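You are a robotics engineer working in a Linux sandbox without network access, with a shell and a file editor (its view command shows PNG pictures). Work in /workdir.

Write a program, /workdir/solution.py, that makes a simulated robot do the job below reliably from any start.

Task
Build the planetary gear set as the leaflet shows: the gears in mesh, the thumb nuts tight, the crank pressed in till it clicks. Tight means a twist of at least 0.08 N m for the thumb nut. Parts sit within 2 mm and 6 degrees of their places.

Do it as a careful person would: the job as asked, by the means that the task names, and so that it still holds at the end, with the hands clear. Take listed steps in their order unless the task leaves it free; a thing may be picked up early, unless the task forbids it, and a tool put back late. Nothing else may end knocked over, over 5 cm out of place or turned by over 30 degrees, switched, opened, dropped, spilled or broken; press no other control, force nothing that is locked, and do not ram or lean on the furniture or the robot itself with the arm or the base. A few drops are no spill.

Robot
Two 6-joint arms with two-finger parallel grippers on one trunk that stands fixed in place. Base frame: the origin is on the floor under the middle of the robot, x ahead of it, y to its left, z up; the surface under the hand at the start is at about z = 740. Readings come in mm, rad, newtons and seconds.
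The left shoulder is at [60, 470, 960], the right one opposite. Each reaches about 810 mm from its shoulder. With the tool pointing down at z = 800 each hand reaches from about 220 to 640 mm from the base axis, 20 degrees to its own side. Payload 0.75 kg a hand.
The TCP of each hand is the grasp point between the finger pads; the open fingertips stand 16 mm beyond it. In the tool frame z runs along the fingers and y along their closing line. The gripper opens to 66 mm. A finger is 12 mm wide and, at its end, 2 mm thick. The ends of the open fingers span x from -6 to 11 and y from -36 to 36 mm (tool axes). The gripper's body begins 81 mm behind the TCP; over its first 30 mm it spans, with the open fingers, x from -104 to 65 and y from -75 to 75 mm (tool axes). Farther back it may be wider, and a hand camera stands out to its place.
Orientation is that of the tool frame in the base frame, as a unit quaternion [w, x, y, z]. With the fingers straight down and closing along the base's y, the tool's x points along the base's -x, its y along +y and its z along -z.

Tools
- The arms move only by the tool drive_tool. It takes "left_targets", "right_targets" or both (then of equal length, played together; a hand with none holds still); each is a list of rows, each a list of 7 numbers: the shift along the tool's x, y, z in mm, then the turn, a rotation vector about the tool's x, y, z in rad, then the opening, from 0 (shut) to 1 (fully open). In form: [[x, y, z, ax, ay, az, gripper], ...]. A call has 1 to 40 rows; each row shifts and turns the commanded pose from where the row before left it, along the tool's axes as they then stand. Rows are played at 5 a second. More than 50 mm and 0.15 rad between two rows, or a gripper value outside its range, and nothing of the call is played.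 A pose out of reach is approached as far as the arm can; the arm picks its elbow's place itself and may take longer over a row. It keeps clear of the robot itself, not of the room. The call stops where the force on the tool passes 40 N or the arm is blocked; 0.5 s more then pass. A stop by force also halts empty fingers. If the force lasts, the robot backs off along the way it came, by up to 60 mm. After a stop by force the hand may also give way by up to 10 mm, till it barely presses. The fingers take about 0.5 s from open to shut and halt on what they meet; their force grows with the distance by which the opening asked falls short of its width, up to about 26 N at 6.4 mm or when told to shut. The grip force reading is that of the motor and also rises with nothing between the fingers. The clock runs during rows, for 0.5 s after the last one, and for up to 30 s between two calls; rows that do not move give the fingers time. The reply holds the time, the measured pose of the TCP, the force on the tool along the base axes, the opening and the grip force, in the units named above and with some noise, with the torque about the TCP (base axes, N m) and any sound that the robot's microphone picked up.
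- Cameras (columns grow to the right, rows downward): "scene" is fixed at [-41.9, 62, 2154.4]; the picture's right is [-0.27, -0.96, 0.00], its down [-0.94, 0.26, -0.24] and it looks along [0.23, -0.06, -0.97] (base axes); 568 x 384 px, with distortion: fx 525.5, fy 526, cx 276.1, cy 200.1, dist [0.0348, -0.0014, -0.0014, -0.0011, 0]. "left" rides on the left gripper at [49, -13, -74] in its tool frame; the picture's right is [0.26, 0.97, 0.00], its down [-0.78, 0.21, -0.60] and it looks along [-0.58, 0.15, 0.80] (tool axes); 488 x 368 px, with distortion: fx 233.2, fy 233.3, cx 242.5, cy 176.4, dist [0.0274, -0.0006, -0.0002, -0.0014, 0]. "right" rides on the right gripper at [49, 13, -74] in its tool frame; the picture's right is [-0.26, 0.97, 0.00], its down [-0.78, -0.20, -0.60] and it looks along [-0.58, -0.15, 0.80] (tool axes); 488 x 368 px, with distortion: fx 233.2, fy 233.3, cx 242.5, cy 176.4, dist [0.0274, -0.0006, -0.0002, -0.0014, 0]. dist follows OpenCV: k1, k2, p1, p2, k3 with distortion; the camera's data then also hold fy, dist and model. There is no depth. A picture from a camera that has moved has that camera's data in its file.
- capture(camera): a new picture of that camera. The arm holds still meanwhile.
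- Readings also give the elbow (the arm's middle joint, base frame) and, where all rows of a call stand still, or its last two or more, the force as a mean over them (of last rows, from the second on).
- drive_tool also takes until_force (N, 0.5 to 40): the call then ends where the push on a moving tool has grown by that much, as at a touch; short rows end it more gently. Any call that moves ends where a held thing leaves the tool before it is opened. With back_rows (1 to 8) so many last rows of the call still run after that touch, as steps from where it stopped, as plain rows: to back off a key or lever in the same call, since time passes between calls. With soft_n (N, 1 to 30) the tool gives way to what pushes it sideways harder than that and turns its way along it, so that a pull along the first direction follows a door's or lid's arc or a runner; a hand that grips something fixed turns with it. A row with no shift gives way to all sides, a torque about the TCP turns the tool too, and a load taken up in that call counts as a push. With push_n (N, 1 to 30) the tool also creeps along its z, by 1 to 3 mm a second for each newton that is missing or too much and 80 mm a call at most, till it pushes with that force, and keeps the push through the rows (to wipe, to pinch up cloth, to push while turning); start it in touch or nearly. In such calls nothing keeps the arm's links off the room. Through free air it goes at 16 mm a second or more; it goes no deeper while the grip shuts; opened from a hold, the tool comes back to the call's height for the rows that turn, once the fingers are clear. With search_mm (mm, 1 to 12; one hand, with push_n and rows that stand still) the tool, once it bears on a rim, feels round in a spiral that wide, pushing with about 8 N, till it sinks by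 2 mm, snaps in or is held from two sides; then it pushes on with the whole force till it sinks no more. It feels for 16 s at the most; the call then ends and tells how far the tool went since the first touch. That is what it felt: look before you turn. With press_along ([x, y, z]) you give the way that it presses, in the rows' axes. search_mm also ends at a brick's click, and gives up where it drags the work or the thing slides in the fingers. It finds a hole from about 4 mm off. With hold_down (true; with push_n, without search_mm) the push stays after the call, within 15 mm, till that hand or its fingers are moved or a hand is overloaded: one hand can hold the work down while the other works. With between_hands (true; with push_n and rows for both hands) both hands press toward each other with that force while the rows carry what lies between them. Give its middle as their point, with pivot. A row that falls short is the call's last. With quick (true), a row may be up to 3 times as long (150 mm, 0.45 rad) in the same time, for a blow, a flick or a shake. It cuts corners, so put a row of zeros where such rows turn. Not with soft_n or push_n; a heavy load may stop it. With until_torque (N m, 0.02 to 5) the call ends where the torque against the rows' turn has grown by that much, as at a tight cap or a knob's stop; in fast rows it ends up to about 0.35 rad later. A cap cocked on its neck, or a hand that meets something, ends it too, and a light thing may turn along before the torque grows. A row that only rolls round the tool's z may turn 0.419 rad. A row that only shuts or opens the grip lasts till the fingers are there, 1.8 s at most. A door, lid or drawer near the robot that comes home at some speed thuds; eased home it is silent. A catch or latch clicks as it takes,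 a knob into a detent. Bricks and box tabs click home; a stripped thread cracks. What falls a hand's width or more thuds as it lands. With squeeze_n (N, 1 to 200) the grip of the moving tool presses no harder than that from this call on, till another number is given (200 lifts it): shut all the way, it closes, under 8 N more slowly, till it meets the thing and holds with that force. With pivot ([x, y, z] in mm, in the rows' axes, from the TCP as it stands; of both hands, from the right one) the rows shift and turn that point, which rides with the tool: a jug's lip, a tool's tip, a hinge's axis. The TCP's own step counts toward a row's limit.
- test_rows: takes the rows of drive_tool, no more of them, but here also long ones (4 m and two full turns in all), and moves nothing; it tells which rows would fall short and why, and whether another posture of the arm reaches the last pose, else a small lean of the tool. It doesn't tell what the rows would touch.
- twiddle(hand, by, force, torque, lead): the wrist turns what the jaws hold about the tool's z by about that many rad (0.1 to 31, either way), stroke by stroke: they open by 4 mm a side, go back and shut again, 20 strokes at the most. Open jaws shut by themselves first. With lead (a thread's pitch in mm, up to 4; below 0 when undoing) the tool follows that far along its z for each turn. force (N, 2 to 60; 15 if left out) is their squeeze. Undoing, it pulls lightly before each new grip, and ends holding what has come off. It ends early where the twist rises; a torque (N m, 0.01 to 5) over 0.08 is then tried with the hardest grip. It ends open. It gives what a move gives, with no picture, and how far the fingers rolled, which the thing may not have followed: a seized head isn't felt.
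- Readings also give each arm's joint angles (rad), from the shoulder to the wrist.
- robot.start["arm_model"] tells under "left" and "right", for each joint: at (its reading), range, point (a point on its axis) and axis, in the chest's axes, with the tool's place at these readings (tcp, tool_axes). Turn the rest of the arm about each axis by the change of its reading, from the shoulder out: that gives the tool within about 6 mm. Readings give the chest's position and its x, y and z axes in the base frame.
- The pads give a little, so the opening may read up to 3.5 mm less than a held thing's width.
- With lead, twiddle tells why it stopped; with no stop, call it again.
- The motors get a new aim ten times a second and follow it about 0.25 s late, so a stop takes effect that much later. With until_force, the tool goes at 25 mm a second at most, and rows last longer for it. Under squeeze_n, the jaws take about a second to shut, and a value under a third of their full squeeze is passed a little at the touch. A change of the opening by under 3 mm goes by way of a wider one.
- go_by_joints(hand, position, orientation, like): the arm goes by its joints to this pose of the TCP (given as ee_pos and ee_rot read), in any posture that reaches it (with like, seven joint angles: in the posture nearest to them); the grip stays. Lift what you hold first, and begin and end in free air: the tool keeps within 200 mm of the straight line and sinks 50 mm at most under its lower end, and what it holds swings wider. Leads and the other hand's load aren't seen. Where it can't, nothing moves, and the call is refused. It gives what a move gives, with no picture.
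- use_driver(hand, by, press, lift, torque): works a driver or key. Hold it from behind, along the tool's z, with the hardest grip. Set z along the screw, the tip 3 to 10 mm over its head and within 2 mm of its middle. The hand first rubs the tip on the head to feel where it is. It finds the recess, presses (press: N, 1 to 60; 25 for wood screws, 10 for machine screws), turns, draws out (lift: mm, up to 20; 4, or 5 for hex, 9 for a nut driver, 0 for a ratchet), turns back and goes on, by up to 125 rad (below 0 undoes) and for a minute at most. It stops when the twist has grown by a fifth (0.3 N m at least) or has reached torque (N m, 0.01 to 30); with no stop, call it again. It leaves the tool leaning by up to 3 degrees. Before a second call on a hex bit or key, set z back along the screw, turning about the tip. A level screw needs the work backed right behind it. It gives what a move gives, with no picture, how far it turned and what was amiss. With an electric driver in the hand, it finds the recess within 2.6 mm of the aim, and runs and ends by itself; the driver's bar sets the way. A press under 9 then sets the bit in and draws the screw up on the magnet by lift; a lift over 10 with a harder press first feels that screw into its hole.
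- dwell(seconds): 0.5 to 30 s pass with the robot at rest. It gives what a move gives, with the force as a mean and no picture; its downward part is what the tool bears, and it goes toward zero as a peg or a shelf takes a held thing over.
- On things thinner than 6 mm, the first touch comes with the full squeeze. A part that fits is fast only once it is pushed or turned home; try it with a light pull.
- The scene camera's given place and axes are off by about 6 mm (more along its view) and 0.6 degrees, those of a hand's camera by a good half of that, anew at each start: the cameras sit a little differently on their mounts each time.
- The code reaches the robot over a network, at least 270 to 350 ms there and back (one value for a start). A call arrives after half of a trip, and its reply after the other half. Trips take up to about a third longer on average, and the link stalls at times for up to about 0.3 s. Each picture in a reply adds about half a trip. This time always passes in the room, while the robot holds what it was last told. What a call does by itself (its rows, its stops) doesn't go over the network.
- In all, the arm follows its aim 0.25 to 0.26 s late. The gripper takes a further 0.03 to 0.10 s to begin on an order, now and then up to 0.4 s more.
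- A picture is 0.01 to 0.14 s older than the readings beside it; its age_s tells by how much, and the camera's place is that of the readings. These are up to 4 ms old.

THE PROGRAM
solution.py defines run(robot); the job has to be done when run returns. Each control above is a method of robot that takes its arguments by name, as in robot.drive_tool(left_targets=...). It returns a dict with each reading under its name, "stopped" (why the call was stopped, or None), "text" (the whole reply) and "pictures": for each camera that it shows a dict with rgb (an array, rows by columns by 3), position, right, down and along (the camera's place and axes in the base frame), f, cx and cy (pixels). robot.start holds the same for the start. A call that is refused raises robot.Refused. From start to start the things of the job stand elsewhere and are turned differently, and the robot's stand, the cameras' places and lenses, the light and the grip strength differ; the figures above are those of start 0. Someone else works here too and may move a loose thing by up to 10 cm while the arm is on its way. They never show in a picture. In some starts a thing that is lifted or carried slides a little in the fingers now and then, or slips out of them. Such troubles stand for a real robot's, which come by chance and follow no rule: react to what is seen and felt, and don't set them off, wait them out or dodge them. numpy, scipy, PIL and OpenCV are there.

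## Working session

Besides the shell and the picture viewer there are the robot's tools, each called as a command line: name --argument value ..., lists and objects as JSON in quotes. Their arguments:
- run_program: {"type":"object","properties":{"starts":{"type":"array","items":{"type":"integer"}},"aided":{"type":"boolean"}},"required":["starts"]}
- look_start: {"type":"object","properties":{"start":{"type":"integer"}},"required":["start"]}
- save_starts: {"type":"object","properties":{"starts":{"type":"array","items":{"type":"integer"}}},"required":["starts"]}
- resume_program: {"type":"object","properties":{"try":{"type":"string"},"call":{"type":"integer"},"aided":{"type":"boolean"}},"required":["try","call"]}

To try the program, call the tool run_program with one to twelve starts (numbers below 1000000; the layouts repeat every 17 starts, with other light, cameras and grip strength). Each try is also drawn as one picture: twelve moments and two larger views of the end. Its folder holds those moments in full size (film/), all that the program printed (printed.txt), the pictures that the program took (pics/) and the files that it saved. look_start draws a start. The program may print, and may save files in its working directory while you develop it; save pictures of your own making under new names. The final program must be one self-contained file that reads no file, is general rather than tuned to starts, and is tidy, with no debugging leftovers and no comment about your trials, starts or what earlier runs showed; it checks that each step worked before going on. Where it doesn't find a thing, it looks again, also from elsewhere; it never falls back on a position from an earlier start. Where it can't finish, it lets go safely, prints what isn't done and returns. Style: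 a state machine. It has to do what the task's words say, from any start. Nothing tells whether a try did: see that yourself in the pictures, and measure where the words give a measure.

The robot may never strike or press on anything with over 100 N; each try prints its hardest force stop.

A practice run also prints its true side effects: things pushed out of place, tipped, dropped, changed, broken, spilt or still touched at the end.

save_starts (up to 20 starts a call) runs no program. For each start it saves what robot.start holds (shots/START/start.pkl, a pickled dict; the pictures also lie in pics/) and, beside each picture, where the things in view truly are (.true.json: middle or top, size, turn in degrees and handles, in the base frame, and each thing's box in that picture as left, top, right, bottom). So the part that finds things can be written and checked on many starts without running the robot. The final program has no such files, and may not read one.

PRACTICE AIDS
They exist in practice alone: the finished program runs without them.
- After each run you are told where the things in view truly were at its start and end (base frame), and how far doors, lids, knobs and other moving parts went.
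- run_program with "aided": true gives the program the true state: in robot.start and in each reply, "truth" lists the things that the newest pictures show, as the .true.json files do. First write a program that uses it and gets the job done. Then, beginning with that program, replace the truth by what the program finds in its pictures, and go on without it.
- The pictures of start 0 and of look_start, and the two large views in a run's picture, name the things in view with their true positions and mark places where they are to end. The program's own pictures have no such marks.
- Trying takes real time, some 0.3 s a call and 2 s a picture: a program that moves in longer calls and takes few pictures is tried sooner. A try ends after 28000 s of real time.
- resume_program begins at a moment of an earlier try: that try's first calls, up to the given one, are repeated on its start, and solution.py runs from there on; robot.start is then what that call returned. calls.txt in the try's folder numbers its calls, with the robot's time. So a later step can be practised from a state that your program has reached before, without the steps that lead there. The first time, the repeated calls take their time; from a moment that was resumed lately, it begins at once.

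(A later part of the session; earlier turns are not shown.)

```bash
cd /workdir && ls -la . src dev && cat src/00_head.py src/10_geom.py src/20_arm.py
```

```text
.:
total 56
drwxr-xr-x  9 agent agent  4096 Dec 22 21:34 .
drwxr-xr-x 22 root  root   4096 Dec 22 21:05 ..
drwxr-xr-x  2 agent agent  4096 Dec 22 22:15 dev
drwxr-xr-x  2 agent agent  4096 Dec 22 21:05 pics
drwxr-xr-x 26 agent agent  4096 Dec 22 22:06 runs
drwxr-xr-x 19 agent agent  4096 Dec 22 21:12 shots
-rw-r--r--  1 agent agent 13240 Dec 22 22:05 solution.py
drwxr-xr-x  2 agent agent  4096 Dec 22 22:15 src
drwxr-xr-x  3 agent agent  4096 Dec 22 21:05 start0
drwxr-xr-x  2 agent agent  4096 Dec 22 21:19 v

dev:
total 80
drwxr-xr-x 2 agent agent 4096 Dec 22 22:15 .
drwxr-xr-x 9 agent agent 4096 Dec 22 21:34 ..
-rw-r--r-- 1 agent agent 2348 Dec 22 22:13 cal0.py
-rw-r--r-- 1 agent agent 1364 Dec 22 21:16 e1.py
-rw-r--r-- 1 agent agent 1059 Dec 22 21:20 e2.py
-rw-r--r-- 1 agent agent 1391 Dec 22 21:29 e3.py
-rw-r--r-- 1 agent agent 2962 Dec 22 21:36 e4.py
-rw-r--r-- 1 agent agent 4458 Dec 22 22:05 e5.py
-rw-r--r-- 1 agent agent 2456 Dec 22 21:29 explib.py
-rw-r--r-- 1 agent agent 1199 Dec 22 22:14 fing.py
-rw-r--r-- 1 agent agent 2061 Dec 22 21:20 kin.py
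-rw-r--r-- 1 agent agent 1714 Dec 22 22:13 lib.py
-rw-r--r-- 1 agent agent  899 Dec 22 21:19 mont.py
-rw-r--r-- 1 agent agent  509 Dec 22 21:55 rec.py
-rw-r--r-- 1 agent agent 4443 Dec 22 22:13 shapefit.py
-rw-r--r-- 1 agent agent  880 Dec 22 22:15 t_cal.py
-rw-r--r-- 1 agent agent 5466 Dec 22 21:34 vis0.py

src:
total 60
drwxr-xr-x 2 agent agent 4096 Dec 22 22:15 .
drwxr-xr-x 9 agent agent 4096 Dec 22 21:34 ..
-rw-r--r-- 1 agent agent  167 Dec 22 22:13 00_head.py
-rw-r--r-- 1 agent agent 3346 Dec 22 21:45 10_geom.py
-rw-r--r-- 1 agent agent 4797 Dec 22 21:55 20_arm.py
-rw-r--r-- 1 agent agent 7060 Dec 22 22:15 30_shapes.py
-rw-r--r-- 1 agent agent 8801 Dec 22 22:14 40_vision.py
-rw-r--r-- 1 agent agent 5660 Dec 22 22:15 50_parts.py
-rw-r--r-- 1 agent agent 4596 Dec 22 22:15 60_eye.py
import math

import cv2
import numpy as np
from scipy.optimize import least_squares
from scipy.spatial import ConvexHull
from scipy.spatial.transform import Rotation

UPPER, FORE, HAND = np.hypot(300.0, 59.55), 300.0, 199.75
CROOK = np.arctan2(59.55, 300.0)
SHOULDER = {"left": np.array([60.0, 470.0, 960.0]), "right": np.array([60.0, -470.0, 960.0])}
UP = np.array([0.0, 0.0, 1.0])
DOWN = np.diag([-1.0, 1.0, -1.0])
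DEG = np.pi / 180
TABLE = 740.0


# ---------------------------------------------------------------- geometry

def rot(vector):
    return cv2.Rodrigues(np.asarray(vector, float))[0]


def rot_log(R):
    return Rotation.from_matrix(R).as_rotvec()


def rot_x(a):
    c, s = math.cos(a), math.sin(a)
    return np.array([[1, 0, 0], [0, c, -s], [0, s, c]])


def rot_y(a):
    c, s = math.cos(a), math.sin(a)
    return np.array([[c, 0, s], [0, 1, 0], [-s, 0, c]])


def rot_z(a):
    c, s = math.cos(a), math.sin(a)
    return np.array([[c, -s, 0], [s, c, 0], [0, 0, 1]])


def wrap(a, period=2 * np.pi):
    return (a + period / 2) % period - period / 2


def norm(v):
    return np.linalg.norm(v, axis=-1)


def unit(v):
    v = np.asarray(v, float)
    return v / (norm(v)[..., None] + 1e-12)


def heading(v):
    return math.atan2(v[1], v[0])


def polar(r, a, z=0.0):
    return np.stack(np.broadcast_arrays(r * np.cos(a), r * np.sin(a), z), -1)


def tool_axes(yaw, lean=0.0):
    """Fingers down and closing level, their tips leaning by `lean` toward `yaw`."""
    return rot_z(yaw) @ DOWN @ rot_y(-lean)


class Pose:
    def __init__(self, p=(0, 0, 0), R=None):
        self.p = np.array(p, float)
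        self.R = np.eye(3) if R is None else R

    def __matmul__(self, other):
        return Pose(self.p + self.R @ other.p, self.R @ other.R)

    def __call__(self, points):
        return np.asarray(points, float) @ self.R.T + self.p

    def inv(self):
        return Pose(-self.R.T @ self.p, self.R.T)

    def moved(self, shift):
        return Pose(self.p + shift, self.R)

    def turned(self, R, about):
        return Pose(about + R @ (self.p - about), R @ self.R)

    def toward(self, other, share):
        return Pose(self.p + share * (other.p - self.p), self.R @ rot(share * rot_log(self.R.T @ other.R)))


def forward(side, q):
    """Tool pose for the angles of waist, shoulder, elbow, forearm, wrist and hand."""
    pitch = q[1] + q[2] - np.pi / 2
    out = UPPER * math.sin(q[1] + CROOK) + FORE * math.cos(pitch)
    rise = UPPER * math.cos(q[1] + CROOK) - FORE * math.sin(pitch)
    R = rot_z(q[0]) @ rot_y(pitch) @ rot_x(q[3]) @ rot_y(q[4]) @ rot_x(q[5]) @ rot_y(np.pi / 2)
    wrist = SHOULDER[side] + [out * math.cos(q[0]), out * math.sin(q[0]), rise]
    return Pose(wrist + HAND * R[:, 2], R)


def inverse(side, pose):
    """Joint angles (elbow up, wrist bent down) that come nearest to a tool pose."""
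    d = pose.p - HAND * pose.R[:, 2] - SHOULDER[side]
    span = min(max(math.sqrt(d @ d), 10.0), UPPER + FORE - 1e-6)
    waist = heading(d)
    slope = math.atan2(d[2], math.hypot(d[0], d[1]))
    shoulder = np.pi / 2 - slope - math.acos((UPPER ** 2 + span ** 2 - FORE ** 2) / (2 * UPPER * span)) - CROOK
    pitch = math.acos((FORE ** 2 + span ** 2 - UPPER ** 2) / (2 * FORE * span)) - slope
    W = rot_y(-pitch) @ rot_z(-waist) @ pose.R @ rot_y(-np.pi / 2)
    return np.array([waist, shoulder, pitch + np.pi / 2 - shoulder, math.atan2(W[1, 0], -W[2, 0]),
                     math.acos(min(1.0, max(-1.0, W[0, 0]))), math.atan2(W[0, 1], W[0, 2])])


# ---------------------------------------------------------------- arm

SIGNS = {"left": np.array([-1, 1, 1, -1, 1, -1]), "right": np.ones(6)}
FULL_GAP = 66.0


class Interrupted(Exception):
    """A move ended before its last row."""


def from_quaternion(q):
    return Rotation.from_quat([q[1], q[2], q[3], q[0]]).as_matrix()


def to_quaternion(R):
    return np.roll(Rotation.from_matrix(R).as_quat(), 1).tolist()


def difference(a, b):
    """Shift and turn that lead from pose b to pose a."""
    return np.r_[a.p - b.p, rot_log(a.R @ b.R.T)]


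def jacobian(side, q, point=Pose()):
    here = forward(side, q) @ point
    return np.array([difference(forward(side, q + step) @ point, here) for step in np.eye(6) * 1e-5]).T * 1e5


class Arm:
    """One arm, driven in true poses: it allows for joint offsets, sag and friction."""

    def __init__(self, robot, side):
        self.robot, self.side = robot, side
        self.offsets = np.zeros(6)
        self.trim = np.zeros((2, 6))
        self.way = np.zeros(6)
        self.opening = FULL_GAP
        self.aim = None
        self.take(robot.start)

    def take(self, reply):
        side = self.side
        q = np.array(reply[side + "_joint angles"])[[0, 1, 3, 4, 5, 6]] * SIGNS[side]
        told = Pose(reply[side + "_ee_pos"], from_quaternion(reply[side + "_ee_rot"]))
        weight = 0.0007 / np.array([0.07, 0.07, 0.07, 0.001, 0.001, 0.001])
        J = jacobian(side, q) * weight[:, None]
        self.reading = q + np.linalg.solve(J.T @ J + np.eye(6), J.T @ (difference(told, forward(side, q)) * weight))
        self.gap = reply[side + "_finger_gap"]
        self.reply = reply

    @property
    def q(self):
        return self.reading + self.offsets

    @property
    def pose(self):
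        return forward(self.side, self.q)

    def lead(self, q, way):
        """How far the aim has to be ahead of joints that move the given way (0: at rest)."""
        out = UPPER * math.sin(q[1] + CROOK) + FORE * math.sin(q[1] + q[2])
        sag = np.array([0, 0.0465 * out, 6.5, 0, 0, 0]) / 1000
        friction = np.array([4.5, 0.0285 * out, 9.3, 3.6, 2.7, 3.3]) / 1000
        return way * friction - sag + (1 + way) / 2 * self.trim[0] + (1 - way) / 2 * self.trim[1]

    def synchronise(self):
        """Makes the robot's commanded pose known again."""
        self.way = np.zeros(6)
        self.aim = forward(self.side, self.reading + self.lead(self.q, self.way))
        self.take(self.robot.go_by_joints(hand=self.side, position=self.aim.p.tolist(),
                                          orientation=to_quaternion(self.aim.R)))

    def play(self, steps, **options):
        """Plays steps of (true joint angles, way of each joint, gap)."""
        rows = []
        for q, way, gap in steps:
            goal = forward(self.side, q - self.offsets + self.lead(q, way))
            change = difference(goal, self.aim)
            count = int(max(norm(change[:3]) / 49, norm(change[3:]) / 0.148)) + 1
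            for aim in [self.aim.toward(goal, (k + 1) / count) for k in range(count)]:
                step = self.aim.inv() @ aim
                rows.append([*step.p.tolist(), *rot_log(step.R).tolist(), float(np.clip(gap / FULL_GAP, 0, 1))])
                self.aim = aim
            self.way, self.opening = way, gap
        for first in range(0, len(rows), 40):
            self.take(self.robot.drive_tool(**{self.side + "_targets": rows[first:first + 40]}, **options))
            if self.reply["stopped"] or "out of reach" in self.reply["text"]:
                raise Interrupted(self.reply["stopped"] or "out of reach")

    def line(self, start, goal, speed, ease):
        change = difference(goal, start)
        count = int(max(norm(change[:3]) / (speed / 5), norm(change[3:]) / 0.13)) + 1
        shares = [(k + 1) / count for k in range(count)]
        if ease:
            shares[-1:] = [1 - 0.35 / count, 1 - 0.08 / count, 1]
        return [inverse(self.side, start.toward(goal, share)) for share in shares]

    def move(self, *poses, speed=200, gap=None, ease=True, **options):
        """Goes through the poses on straight lines."""
        gap = self.opening if gap is None else gap
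        steps, pose, q = [], self.pose, self.q
        for goal in poses:
            path = self.line(pose, goal, speed, ease and goal is poses[-1])
            moving = np.ptp([q] + path, axis=0) > 0.0005
            if speed < 100:
                steps.append((q, 0.8 * np.sign(path[0] - q) * moving, gap))
            for ahead in path:
                steps.append((ahead, np.sign(ahead - q) * moving, gap))
                q = ahead
            pose = goal
        self.play(steps, **options)

    def grip(self, gap, rows=3, **options):
        self.play([(self.q, np.zeros(6), gap)] * rows, **options)
```

```bash
cd /workdir && cat src/30_shapes.py src/40_vision.py
```

```text
# ---------------------------------------------------------------- solids

BRIGHT, DARK, COLOURED = 1, -1, 0


def circle(r, centre=(0, 0)):
    return polar(r, np.linspace(0, 2 * np.pi, int(np.clip(r * 6, 24, 150)), endpoint=False))[:, :2] + centre[:2]


def toothed(count, *flank):
    """Outline with `count` teeth; the flank lists (radius, half width) from root to tip."""
    tooth = [(r, -half / r) for r, half in flank] + [(r, half / r) for r, half in flank[::-1]]
    return np.array([polar(r, a + 2 * np.pi * k / count)[:2] for k in range(count) for r, a in tooth])


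def hull(*loops):
    points = np.vstack(loops)
    return points[ConvexHull(points).vertices]


def rim(loop, z, tone):
    """Rows of point, tangent, outward direction, tone and weight along a level loop."""
    rows = []
    for a, b in zip(loop, np.roll(loop, -1, 0)):
        length = norm(b - a)
        count = int(length / 1.5) if length > 3.5 else 1
        t = (b - a) / length
        rows += [[*(a + (b - a) * (k + 0.5) / count), z, *t, 0, t[1], -t[0], 0, tone, min(1, length)]
                 for k in range(count)]
    return np.array(rows)


def straight(a, b, outward, tone):
    a, b = np.array(a, float), np.array(b, float)
    return np.array([[*p, *unit(b - a), *outward, tone, 1] for p in np.linspace(a, b, int(norm(b - a)))[1:-1]])


class Slab:
    """A flat outline, with holes, drawn out from z0 to z1. Without a tone its edges are not looked for."""

    def __init__(self, z0, z1, outline, *holes, tone=COLOURED):
        self.z0, self.z1, self.tone = z0, z1, tone
        self.loops = [outline] + [hole[::-1] for hole in holes]
        self.centre = (outline.min(0) + outline.max(0)) / 2
        self.radius = norm(outline - self.centre).max()
        self.cell = max(0.1, self.radius / 350)
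        self.half = int((self.radius + 12) / self.cell)
        mask = np.zeros((2 * self.half + 1,) * 2, np.uint8)
        cv2.fillPoly(mask, [np.round(((loop - self.centre) / self.cell + self.half) * 16).astype(np.int32)
                            for loop in self.loops], 1, shift=4)
        self.field = self.cell * (cv2.distanceTransform(1 - mask, cv2.DIST_L2, 5)
                                  - cv2.distanceTransform(mask, cv2.DIST_L2, 5) + mask)

    def flat_distance(self, xy):
        cells = np.round((xy - self.centre) / self.cell)
        within = np.clip(cells, -self.half, self.half)
        index = within.astype(int) + self.half
        return self.field[index[..., 1], index[..., 0]] + self.cell * norm(cells - within)

    def distance(self, points):
        across = self.flat_distance(points[..., :2])
        along = np.maximum(self.z0 - points[..., 2], points[..., 2] - self.z1)
        return np.where((across > 0) & (along > 0), np.hypot(across, along), np.maximum(across, along))

    def hides(self, points, eye):
        ray = eye - points + 1e-6
        ta, tb = (self.z0 + 0.1 - points[:, 2]) / ray[:, 2], (self.z1 - 0.1 - points[:, 2]) / ray[:, 2]
        start = points[:, :2] - self.centre
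        square = (ray[:, :2] ** 2).sum(1)
        nearest = -(start * ray[:, :2]).sum(1) / square
        chord = np.sqrt(np.maximum(nearest ** 2 - ((start ** 2).sum(1) - self.radius ** 2) / square, 0))
        t0 = np.maximum(np.maximum(np.minimum(ta, tb), nearest - chord), 0)
        t1 = np.minimum(np.minimum(np.maximum(ta, tb), nearest + chord), 1)
        hidden = t1 > t0
        if hidden.any():
            t = np.linspace(t0[hidden], t1[hidden], 14)[..., None]
            hidden[hidden] = self.flat_distance(points[hidden, :2] + t * ray[hidden, :2]).min(0) < -0.2
        return hidden


class Shape:
    """A thing made of slabs, with the edges that show in pictures."""

    def __init__(self, *slabs, marks=(), creases=0.5):
        self.slabs, self.creases = slabs, creases
        self.marks = np.vstack([np.zeros((0, 11)), *marks])
        rims, facing, skin = [self.marks[:0]], [], [self.marks[:, :3]]
        for slab in slabs:
            outline = rim(slab.loops[0], 0, 0)[::3, :3]
            skin += [outline + z * UP for z in np.linspace(slab.z0, slab.z1, int((slab.z1 - slab.z0) / 5) + 2)]
            for loop in slab.loops if slab.tone is not None else ():
                for z, sign in (slab.z0, -1), (slab.z1, 1):
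                    rows = rim(loop, z, slab.tone)
                    beside = [rows[:, :3] + 0.3 * (a * rows[:, 6:9] + b * sign * UP) for a, b in ((1, -1), (1, 1), (-1, 1))]
                    rims.append(rows[(self.distance(np.array(beside)) > 0).all(0)])
                    facing += [sign] * len(rims[-1])
        self.rims, self.facing, self.skin = np.vstack(rims), np.array(facing), np.vstack(skin)
        self.height = self.skin[:, 2].max()
        self.radius = norm(self.skin[:, :2]).max()
        self.middle = (self.skin.min(0) + self.skin.max(0)) / 2
        self.size = norm(self.skin - self.middle).max()

    def distance(self, points):
        return np.min([slab.distance(points) for slab in self.slabs], 0)

    def hides(self, points, eye):
        ray = unit(points - eye)
        near = norm(np.cross(ray, self.middle - eye)) < self.size
        if near.any():
            near[near] = np.any([slab.hides(points[near], eye) for slab in self.slabs], 0)
        return near

    def edges(self, eye):
        """Rows as in rim(), for the edges that face an eye."""
        rims = self.rims.copy()
        wall_shows = ((eye - rims[:, :3]) * rims[:, 6:9]).sum(1) > 0
        face_shows = (eye[2] - rims[:, 2]) * self.facing > 0
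        rims[:, 8] = self.facing
        rims[wall_shows & face_shows, 9:] *= [0, self.creases]
        rows = [self.marks, rims[(wall_shows | face_shows) & (rims[:, 10] > 0)]]
        for slab in self.slabs:
            if slab.tone is None or slab.z1 - slab.z0 < 3:
                continue
            heights = np.linspace(slab.z0 + 0.7, slab.z1 - 0.7, int((slab.z1 - slab.z0) / 2) + 1)
            for loop in slab.loops:
                after = unit(np.roll(loop, -1, 0) - loop)[:, ::-1] * [1, -1]
                before = np.roll(after, 1, 0)
                sight = eye[:2] - loop
                grazed = (sight * after).sum(1) * (sight * before).sum(1) < 0
                grazed &= before[:, 0] * after[:, 1] > before[:, 1] * after[:, 0]
                rows += [[[*loop[k], z, *UP, *(after[k] + before[k]), 0, slab.tone, 1] for z in heights]
                         for k in np.flatnonzero(grazed)]
        return np.vstack(rows)


class Body:
    def __init__(self, shape, pose):
        self.shape, self.pose = shape, pose

    @property
    def middle(self):
        return self.pose(self.shape.middle)

    def distance(self, points):
        return self.shape.distance(self.pose.inv()(points))

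    def hides(self, points, eye):
        local = self.pose.inv()
        return self.shape.hides(local(points), local(eye))

    def edges(self, eye):
        rows = self.shape.edges(self.pose.inv()(eye))
        return np.c_[self.pose(rows[:, :3]), rows[:, 3:6] @ self.pose.R.T, rows[:, 6:9] @ self.pose.R.T, rows[:, 9:]]


# ---------------------------------------------------------------- seeing

# One finger by sections: z, x from and to, y from and to (y counts from the half gap).
FINGER = np.array([[15.6, -1.9, 7.9, 0, 2], [-14, -13.5, 13.9, 2.9, 15.2], [-30, -20.5, 17.5, 4.5, 21],
                   [-45, -29, 26, 6, 25], [-78, -27, 27, 5, 26]])
FINGER_FACES = np.unique(ConvexHull([(x, y, s[0]) for s in FINGER[:4] for x in s[1:3] for y in s[3:]])
                         .equations.round(4), axis=0)


def camera_pose(picture):
    axes = np.array([picture["right"], picture["down"], picture["along"]], float).T
    return Pose(picture["position"], Rotation.from_matrix(axes).as_matrix())


class View:
    """A picture with the true pose of its camera and, for a hand camera, of the tool."""

    def __init__(self, picture, camera, tool=None, gap=0.0):
        self.picture, self.camera, self.tool, self.gap = picture, camera, tool, gap
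        self.image = picture["rgb"].astype(np.float32)
        self.focal = np.array([picture["f"], picture.get("fy", picture["f"])])
        self.centre = np.array([picture["cx"], picture["cy"]])
        self.lens = np.array(picture.get("dist", np.zeros(5)), float)

    def project(self, points):
        local = (np.asarray(points, float) - self.camera.p) @ self.camera.R
        x, y = np.moveaxis(np.clip(local[..., :2] / np.maximum(local[..., 2:], 1), -3, 3), -1, 0)
        k1, k2, p1, p2, k3 = self.lens
        r = x * x + y * y
        gain = 1 + r * (k1 + r * (k2 + r * k3))
        return np.stack([x * gain + 2 * p1 * x * y + p2 * (r + 2 * x * x),
                         y * gain + p1 * (r + 2 * y * y) + 2 * p2 * x * y], -1) * self.focal + self.centre

    def ray(self, pixel):
        flat = ((np.array(pixel, float) - self.centre) / self.focal).reshape(-1, 1, 2)
        flat = cv2.undistortPoints(flat, np.eye(3), self.lens).reshape(np.shape(pixel))
        return flat @ self.camera.R[:, :2].T + self.camera.R[:, 2]

    def on_level(self, pixel, z):
        ray = self.ray(pixel)
        return self.camera.p + ray * (z - self.camera.p[2]) / np.minimum(ray[..., 2:], -1e-3)

    def sample(self, pixels, image=None):
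        found = cv2.remap(self.image if image is None else image, pixels.reshape(len(pixels), -1, 2).astype(np.float32),
                          None, cv2.INTER_CUBIC, borderMode=cv2.BORDER_REPLICATE)
        return found.reshape(pixels.shape[:-1] + found.shape[2:])

    def sees(self, points, bodies=()):
        pixels = self.project(points)
        seen = ((pixels > 2) & (pixels < np.array(self.image.shape[1::-1]) - 3)).all(1)
        if self.tool is not None:
            local = self.tool.inv()
            for mirror in [1, 1, 1], [1, -1, 1]:
                start, end = ((local(p) * mirror - [0, self.gap / 2, 0]) @ FINGER_FACES[:, :3].T + FINGER_FACES[:, 3] - 0.7
                              for p in (points, self.camera.p))
                cross = start / (start - end + 1e-9)
                seen &= np.where(end < start, cross, 0).max(1, initial=0) > np.where(end < start, 1, cross).min(1, initial=1)
        for body in bodies:
            seen[seen] = ~body.hides(points[seen], self.camera.p)
        return seen

    def outline(self, body, others):
        """The visible edge rows of a body, their pixels and their outward directions in the picture."""
        rows = body.edges(self.camera.p)
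        rows = rows[self.sees(rows[:, :3], [body, *others])]
        pixels = self.project(rows[:, :3])
        across = unit(self.project(rows[:, :3] + 0.1 * rows[:, 3:6]) - pixels)[:, ::-1] * [1, -1]
        across[((self.project(rows[:, :3] + 0.1 * rows[:, 6:9]) - pixels) * across).sum(1) < 0] *= -1
        return rows, pixels, across

    def find_edges(self, pixels, across, tones, window):
        """How far the nearest strong edge lies from each pixel, and how sure that is."""
        steps = np.arange(-window - 1, window + 1.01, 0.5)
        along = across[:, ::-1] * [1, -1]
        colours = self.sample(pixels[:, None, None] + steps[:, None, None] * across[:, None, None]
                              + np.array([[-1], [0], [1]]) * along[:, None, None]).mean(2)
        fall = colours[:, :-2] - colours[:, 2:]
        fall = np.where(tones[:, None] == 0, norm(fall) / 1.73, np.maximum(fall.mean(2) * tones[:, None], 0))
        peaks = fall[:, 1:-1] * (fall[:, 1:-1] >= fall[:, 2:]) * (fall[:, 1:-1] > fall[:, :-2])
        best = (peaks * np.exp(-0.5 * (steps[2:-2] / (0.7 * window)) ** 2)).argmax(1) + 1
        a, b, c = (fall[np.arange(len(fall)), best + k] for k in (-1, 0, 1))
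        found = peaks.max(1) > 0
        offsets = steps[best + 1] + found * 0.25 * (a - c) / np.minimum(a - 2 * b + c, -1e-6)
        return offsets, found * np.clip((b - 2) / 8, 0, 1)

    def slopes(self, blur):
        """The picture's gradient, levelled off so that all clear edges count alike."""
        smooth = cv2.GaussianBlur(self.image, (0, 0), blur)
        slope = np.stack([cv2.Sobel(smooth, -1, 1, 0), cv2.Sobel(smooth, -1, 0, 1)], -1) / 8
        slope = np.take_along_axis(slope, norm(slope).argmax(2)[..., None, None], 2)[:, :, 0]
        return slope / (norm(slope)[..., None] + 4 / blur)


def firmness(shift, turn, axes=np.eye(3)):
    """Information matrix for a pose known within `shift` mm and `turn` degrees along the given axes."""
    spread = np.r_[np.broadcast_to(shift, 3), np.broadcast_to(turn, 3) * DEG]
    frame = np.kron(np.eye(2), axes)
    return frame @ np.diag(spread ** -2.0) @ frame.T


class Fit:
    """Draws a body onto its edges in a view. The prior holds it to `anchor`, turning about `pivot`."""

    def __init__(self, view, body, prior, others=(), windows=(5, 3, 2, 1.5), anchor=None, pivot=None):
        body = Body(body.shape, body.pose)
        pivot = Pose(body.shape.middle if pivot is None else pivot)
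        anchor = (anchor or body.pose) @ pivot
        self.quality, self.support, self.information = 0.0, 0.0, np.zeros((6, 6))
        for window in windows:
            rows, pixels, across = view.outline(body, others)
            if len(rows) < 10:
                self.quality = 0.0
                break
            offsets, weights = view.find_edges(pixels, across, rows[:, 9], window)
            weights = weights * rows[:, 10]
            here = body.pose @ pivot
            pull = np.stack([((view.project(rows[:, :3] + step) - pixels) * across).sum(1) * 100
                             for step in np.eye(3) / 100], 1)
            J = np.c_[pull, np.cross(rows[:, :3] - here.p, pull)]
            trust = min(1, 40 / max(weights.sum(), 1)) / (0.13 * window) ** 2
            strain, step = prior @ difference(anchor, here), np.zeros(6)
            for _ in range(6):
                weighted = J.T * (trust * weights / (1 + ((offsets - J @ step) / (0.25 * window)) ** 2))
                self.information = weighted @ J
                step = np.linalg.solve(self.information + prior, weighted @ offsets + strain)
            body.pose = body.pose.turned(rot(step[3:]), here.p).moved(step[:3])
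            self.support = weights[np.abs(offsets - J @ step) < 0.7].sum()
            self.quality = self.support / rows[:, 10].sum()
        self.pose = body.pose


def search(view, shape, poses, span, others=(), level=True, keep=3):
    """The best few of the poses, each shifted by up to `span` mm to where its outline matches the picture."""
    scale = view.focal[0] / norm(poses[0](shape.middle) - view.camera.p)
    stride = 2 if shape.size * scale > 30 else 1
    reach = int(min(span * scale, 60) / stride + 1) * stride
    slopes = np.pad(view.slopes(0.5 + 0.6 * stride), ((reach, reach), (reach, reach), (0, 0)))
    found = []
    for pose in poses:
        rows, pixels, across = view.outline(Body(shape, pose), others)
        if len(rows) < 10:
            continue
        chosen = np.linspace(0, len(rows) - 1, min(len(rows), 150)).astype(int)
        score = 0
        for (x, y), normal, (tone, weight) in zip(pixels[chosen].round().astype(int),
                                                  across[chosen].astype(np.float32), rows[chosen, 9:]):
            match = slopes[y:y + 2 * reach + 1:stride, x:x + 2 * reach + 1:stride] @ normal
            score = score + weight * (-tone * match if tone else np.abs(match))
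        middle = pose(shape.middle)
        pixel = view.project(middle) + stride * np.array(np.unravel_index(score.argmax(), score.shape))[::-1] - reach
        if level:
            there = view.on_level(pixel, middle[2])
        else:
            there = view.camera.p + unit(view.ray(pixel)) * norm(middle - view.camera.p)
        found.append((score.max() / (rows[chosen, 10].sum() + 5), pose.moved(there - middle)))
    return [pose for _, pose in sorted(found, key=lambda item: -item[0])[:keep]]
```

```bash
cd /workdir && cat src/50_parts.py src/60_eye.py
```

```text
# ---------------------------------------------------------------- the gear set

STUDS = polar(30, np.arange(3) * 120 * DEG)
PINS = polar(65.5, (60 + np.arange(3) * 120) * DEG)
CENTRE = np.zeros((1, 3))
STUD_TOP, PIN_TOP, PLATE_TOP = 70.7, 40.0, 17.0

BASE = Shape(
    Slab(0, PLATE_TOP, circle(81.85), tone=DARK),
    *[Slab(PLATE_TOP, STUD_TOP, circle(3.6, s), tone=None) for s in STUDS],
    *[Slab(59.3, 70, circle(4, s), tone=BRIGHT) for s in STUDS],
    *[Slab(PLATE_TOP, 39.5, circle(4, p), tone=None) for p in PINS],
    marks=[rim(circle(11.2), PLATE_TOP, DARK), *[rim(circle(6, s), 18.7, BRIGHT) for s in STUDS],
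           *[rim(circle(3.8, p), 39.5, BRIGHT) for p in PINS]],
    creases=0)

TRAY_TOP, PEG_TOP = 6.0, 13.0
TRAY_PEGS = np.array([[-48.5, y, PEG_TOP] for y in (-67.5, -22.5, 22.5, 67.5)])
TRAY = Shape(
    Slab(0, TRAY_TOP, np.array([[-71.5, -89], [71.5, -89], [71.5, 89], [-71.5, 89]]), tone=DARK),
    *[Slab(TRAY_TOP, 19, circle(3, (x, y)), tone=None) for x in (-48.5, 0.5) for y in TRAY_PEGS[:, 1]],
    Slab(TRAY_TOP, 21, circle(11, (0.5, -67.5)), tone=None),
    Slab(TRAY_TOP, 32, circle(11, (53, 40.5)), tone=None),
    Slab(TRAY_TOP, 52, circle(4, (53, -1.5)), tone=None),
    marks=[rim(circle(4.3, (0.5, -67.5)), 21, DARK), rim(circle(5.2, (53, 40.5)), 32, DARK)],
    creases=0)


def hue_test(hue, width):
    return lambda h, s, v: (np.abs(wrap(h - hue, 360)) < width) & (s > 0.33) & (s * v > 0.05)


class Kind:
    """A sort of part. Its frame has z up, as assembled, and the origin under its axis.

    colour: test on hue, saturation and value, taken relative to the table
    period: the turn about z after which it looks the same (0: round)
    rests:  the directions in which gravity points when it lies still, the usual ones first
    grips:  (point that the fingertips pinch, width there, heading of the closing line or None for any)
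    seat:   height of its origin in the assembly
    """

    def __init__(self, name, shape, colour, period, rests, grips, seat, coloured=True, usual=1):
        self.name, self.shape, self.colour, self.coloured = name, shape, colour, coloured
        self.period, self.grips, self.seat, self.usual = period * DEG, grips, seat, usual
        self.rests = [Rotation.align_vectors([-UP], [unit(down)])[0].as_matrix() for down in rests]

    def poses(self, spot, unusual=False):
        """The ways in which it may lie with its middle over a spot."""
        for R in self.rests if unusual else self.rests[:self.usual]:
            period = self.period if abs(R[2, 2]) > 0.99 else 2 * np.pi
            for yaw in np.linspace(0, period, max(4, round(period / (15 * DEG))) if period else 1, endpoint=False):
                turned = rot_z(yaw) @ R
                middle = turned @ self.shape.middle
                yield Pose(spot - [middle[0], middle[1], (self.shape.skin @ turned[2]).min()], turned)


UPRIGHT, INVERTED = (0, 0, -1), (0, 0, 1)

BEARING = Kind(
    "ball bearing",
    Shape(Slab(0, 6.5, circle(11), circle(4), tone=None), creases=0,
          marks=[rim(circle(11), 6.5, COLOURED), rim(circle(9.17), 7, DARK), rim(circle(5.92), 7, BRIGHT)]),
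    lambda h, s, v: s < 0.4, 0, [UPRIGHT, (1, 0, 0)], [((0, 0, 2.5), 22, None)], 19, coloured=False)
RING = Kind(
    "ring gear",
    Shape(Slab(0, 13.8, circle(56.3), circle(50.8)), Slab(1.2, 12, circle(53), toothed(48, (50.8, 2), (47, 0.75)))),
    hue_test(224, 20), 7.5, [UPRIGHT], [((51.6, 0, 5), 9.3, 0)], 19)
ROLLER = Kind(
    "guide roller",
    Shape(Slab(0, 11.9, circle(9), circle(4.3)), Slab(11.9, 20.9, circle(13.55), circle(4.3))),
    hue_test(123, 35), 0, [UPRIGHT, INVERTED, (1, 0, 0), (1, 0, -0.38)], [((0, 0, 15.5), 27, None)], 19)
PLANET = Kind(
    "planet gear",
    Shape(Slab(0, 1.55, circle(15), circle(11), tone=None),
          Slab(1.55, 11.6, toothed(18, (15.55, 1.02), (17.6, 1.4), (19.62, 0.48)), circle(11)),
          Slab(7.75, 23.1, circle(14), circle(7.14))),
    hue_test(50, 14), 20, [UPRIGHT, INVERTED, (1, 0, 0), (1, 0, 0.48)], [((0, 0, 15), 28, None)], 19)
SUN = Kind(
    "sun gear",
    Shape(Slab(0, 6, circle(3.9)), Slab(7.85, 17.5, toothed(12, (9.4, 1.07), (11.6, 1.33), (13.54, 0.41))),
          Slab(6, 35, circle(9)), Slab(35, 46.8, circle(9), circle(5.13))),
    hue_test(1, 13), 30, [UPRIGHT, INVERTED, (1, 0, 0.15)], [((0, 0, 37), 18, None), ((0, 0, 41.5), 18, None)], 12.5)
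SLEEVE = Kind(
    "spacer sleeve", Shape(Slab(0, 25, circle(6.5), circle(4.17))),
    lambda h, s, v: (s < 0.25) & (v > 0.55), 0, [UPRIGHT, (1, 0, 0)], [((0, 0, 18.5), 13, None)], 26, coloured=False)
SPIDER = Kind(
    "spider plate",
    Shape(Slab(0, 8.9, circle(18), circle(9.5)),
          *[Slab(0, 8.9, hull(circle(9, (30, 0)), [(12, 9), (12, -9)]) @ rot_z(-heading(s))[:2, :2], circle(4.4, s))
            for s in STUDS]),
    hue_test(25, 11), 120, [UPRIGHT], [((10.5, 0, 3), 57, 0)], 51.7)
NUT = Kind(
    "thumb nut",
    Shape(Slab(0, 1.6, circle(8), tone=None), Slab(1.6, 13.55, toothed(12, (11.27, 2.6), (11.94, 1)), tone=DARK),
          marks=[rim(circle(5.78), 13.55, BRIGHT)], creases=0),
    lambda h, s, v: (v < 0.5) | (s > 0.3), 30, [UPRIGHT, (1, 0, 0)], [((0, 0, 4), 23.8, None)], 60.7, coloured=False)
CRANK = Kind(
    "crank",
    Shape(Slab(0, 1.4, circle(3.3)), Slab(1.4, 12, circle(4.7)), Slab(12, 32, circle(7.8)),
          Slab(32, 42, hull(circle(10.9), circle(8, (42, 0)))),
          Slab(42, 60, circle(7, (42, 0))), Slab(60, 61.9, circle(5, (42, 0)))),
    hue_test(274, 25), 360, [(0.09, 1, 0), (0.09, -1, 0)], [((42, 0, 52), 14, 0), ((0, 0, 22), 15.6, 0)], 47.3, usual=2)

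KINDS = [RING, PLANET, ROLLER, SUN, SPIDER, CRANK, NUT, BEARING, SLEEVE]


# ---------------------------------------------------------------- hand cameras and their calibration

def finger_edges(gap):
    lines = [((-1.88, 0, 15.62), (-16.44, 4.01, -25), (-1, -1, 0)), ((-1.88, 0, 15.62), (7.88, 0, 15.62), (0, -1, 1)),
             ((7.88, 2, 15.62), (13.86, 14.92, -14), (1, 0, 1))]
    return Shape(marks=[straight(*(np.array(line) + [[0, gap / 2, 0]] * np.array([[1], [1], [0]])) * [1, side, 1], DARK)
                        for line in lines for side in (1, -1)])


class Eye:
    """The camera on one hand."""

    def __init__(self, arm):
        self.arm = arm
        self.stated = Pose()
        self.samples = 0
        self.error = np.zeros(6)

    @property
    def mount(self):
        return Pose(self.stated.p + self.error[:3], rot(self.error[3:]) @ self.stated.R)

    def tool(self, told):
        """True tool pose for a camera pose as the robot tells it."""
        return forward(self.arm.side, inverse(self.arm.side, told @ self.stated.inv()) + self.arm.offsets)

    def view(self, picture, gap):
        tool = self.tool(camera_pose(picture))
        return View(picture, tool @ self.mount, tool, gap)

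    def look(self):
        picture = self.arm.robot.capture(camera=self.arm.side)["pictures"][self.arm.side]
        if self.samples < 6:
            self.samples += 1
            self.stated = self.stated.toward(forward(self.arm.side, self.arm.reading).inv() @ camera_pose(picture),
                                             1 / self.samples)
        return self.view(picture, self.arm.gap)


class Calibration:
    """Finds joint offsets and camera mounts from pictures of the base and of the fingers."""

    SPREAD = np.r_[np.array([1, 0.5, 0.6, 2, 1.3, 3]) * DEG, [3, 3, 3], np.full(3, 0.3 * DEG)]

    def __init__(self, eyes):
        self.eyes = eyes
        self.sightings = []
        self.stands = []
        self.table = TABLE

    def stand(self, index=-1):
        x, y, yaw = self.stands[index]
        return Pose([x, y, self.table], rot_z(yaw))

    def new_stand(self, pose):
        self.stands.append([pose.p[0], pose.p[1], heading(pose.R[:, 0])])

    def record(self, eye, view, fit, pivot, stand):
        spread = np.linalg.inv(fit.information + firmness(50, 30)) + np.linalg.inv(firmness(0.12, 0.06))
        self.sightings.append((eye, camera_pose(view.picture), view.camera.inv() @ fit.pose @ Pose(pivot), Pose(pivot),
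                               np.linalg.cholesky(np.linalg.inv(spread)).T, stand))

    def add(self, eye, view, first=False):
        """Uses a picture if the base is found in it; `first` where its turn is not known yet."""
        seen = sum(s[0] is eye and s[-1] is not None for s in self.sightings)
        turns = range(0, 120, 6) if first else (-6, -3, 0, 3, 6) if seen < 3 else (0,)
        guesses = search(view, BASE, [self.stand() @ Pose(R=rot_z(a * DEG)) for a in turns], 50 if seen < 3 else 15)
        fits = [Fit(view, Body(BASE, pose), firmness(15, 5), windows=(12, 8, 5, 3, 2, 1.5)) for pose in guesses]
        fit = max(fits, key=lambda f: f.support, default=None)
        if fit is None or fit.quality < 0.6 or fit.support < 100:
            return False
        if first:
            self.stands[-1][2] = heading(fit.pose.R[:, 0])
        self.record(eye, view, fit, BASE.middle, len(self.stands) - 1)
        fingers = Fit(View(view.picture, view.camera), Body(finger_edges(view.gap), view.tool), firmness(3, 0.4),
                      windows=(25, 15, 8, 4, 2, 1.5) if seen < 2 else (6, 3, 2, 1.5), pivot=np.zeros(3))
        if fingers.quality > 0.75:
            self.record(eye, view, fingers, np.zeros(3), None)
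        self.solve()
        return True

    def misfit(self, values):
        for eye, own in zip(self.eyes, values[:24].reshape(2, 12) * self.SPREAD):
            eye.arm.offsets, eye.error = own[:6], own[6:]
        self.table, self.stands = values[24], values[25:].reshape(-1, 3).tolist()
        misses = [values[:24], [(self.table - TABLE) / 1.5]]
        for eye, told, seen, pivot, weight, stand in self.sightings:
            tool = eye.tool(told)
            miss = weight @ difference(tool @ eye.mount @ seen, (tool if stand is None else self.stand(stand)) @ pivot)
            misses.append(miss / (1 + miss @ miss / 25) ** 0.25)
        return np.concatenate(misses)

    def solve(self):
        own = [np.r_[eye.arm.offsets, eye.error] / self.SPREAD for eye in self.eyes]
        start = np.concatenate(own + [[self.table], *self.stands])
        self.misfit(least_squares(self.misfit, start, method="lm", ftol=1e-3, x_scale="jac").x)
```

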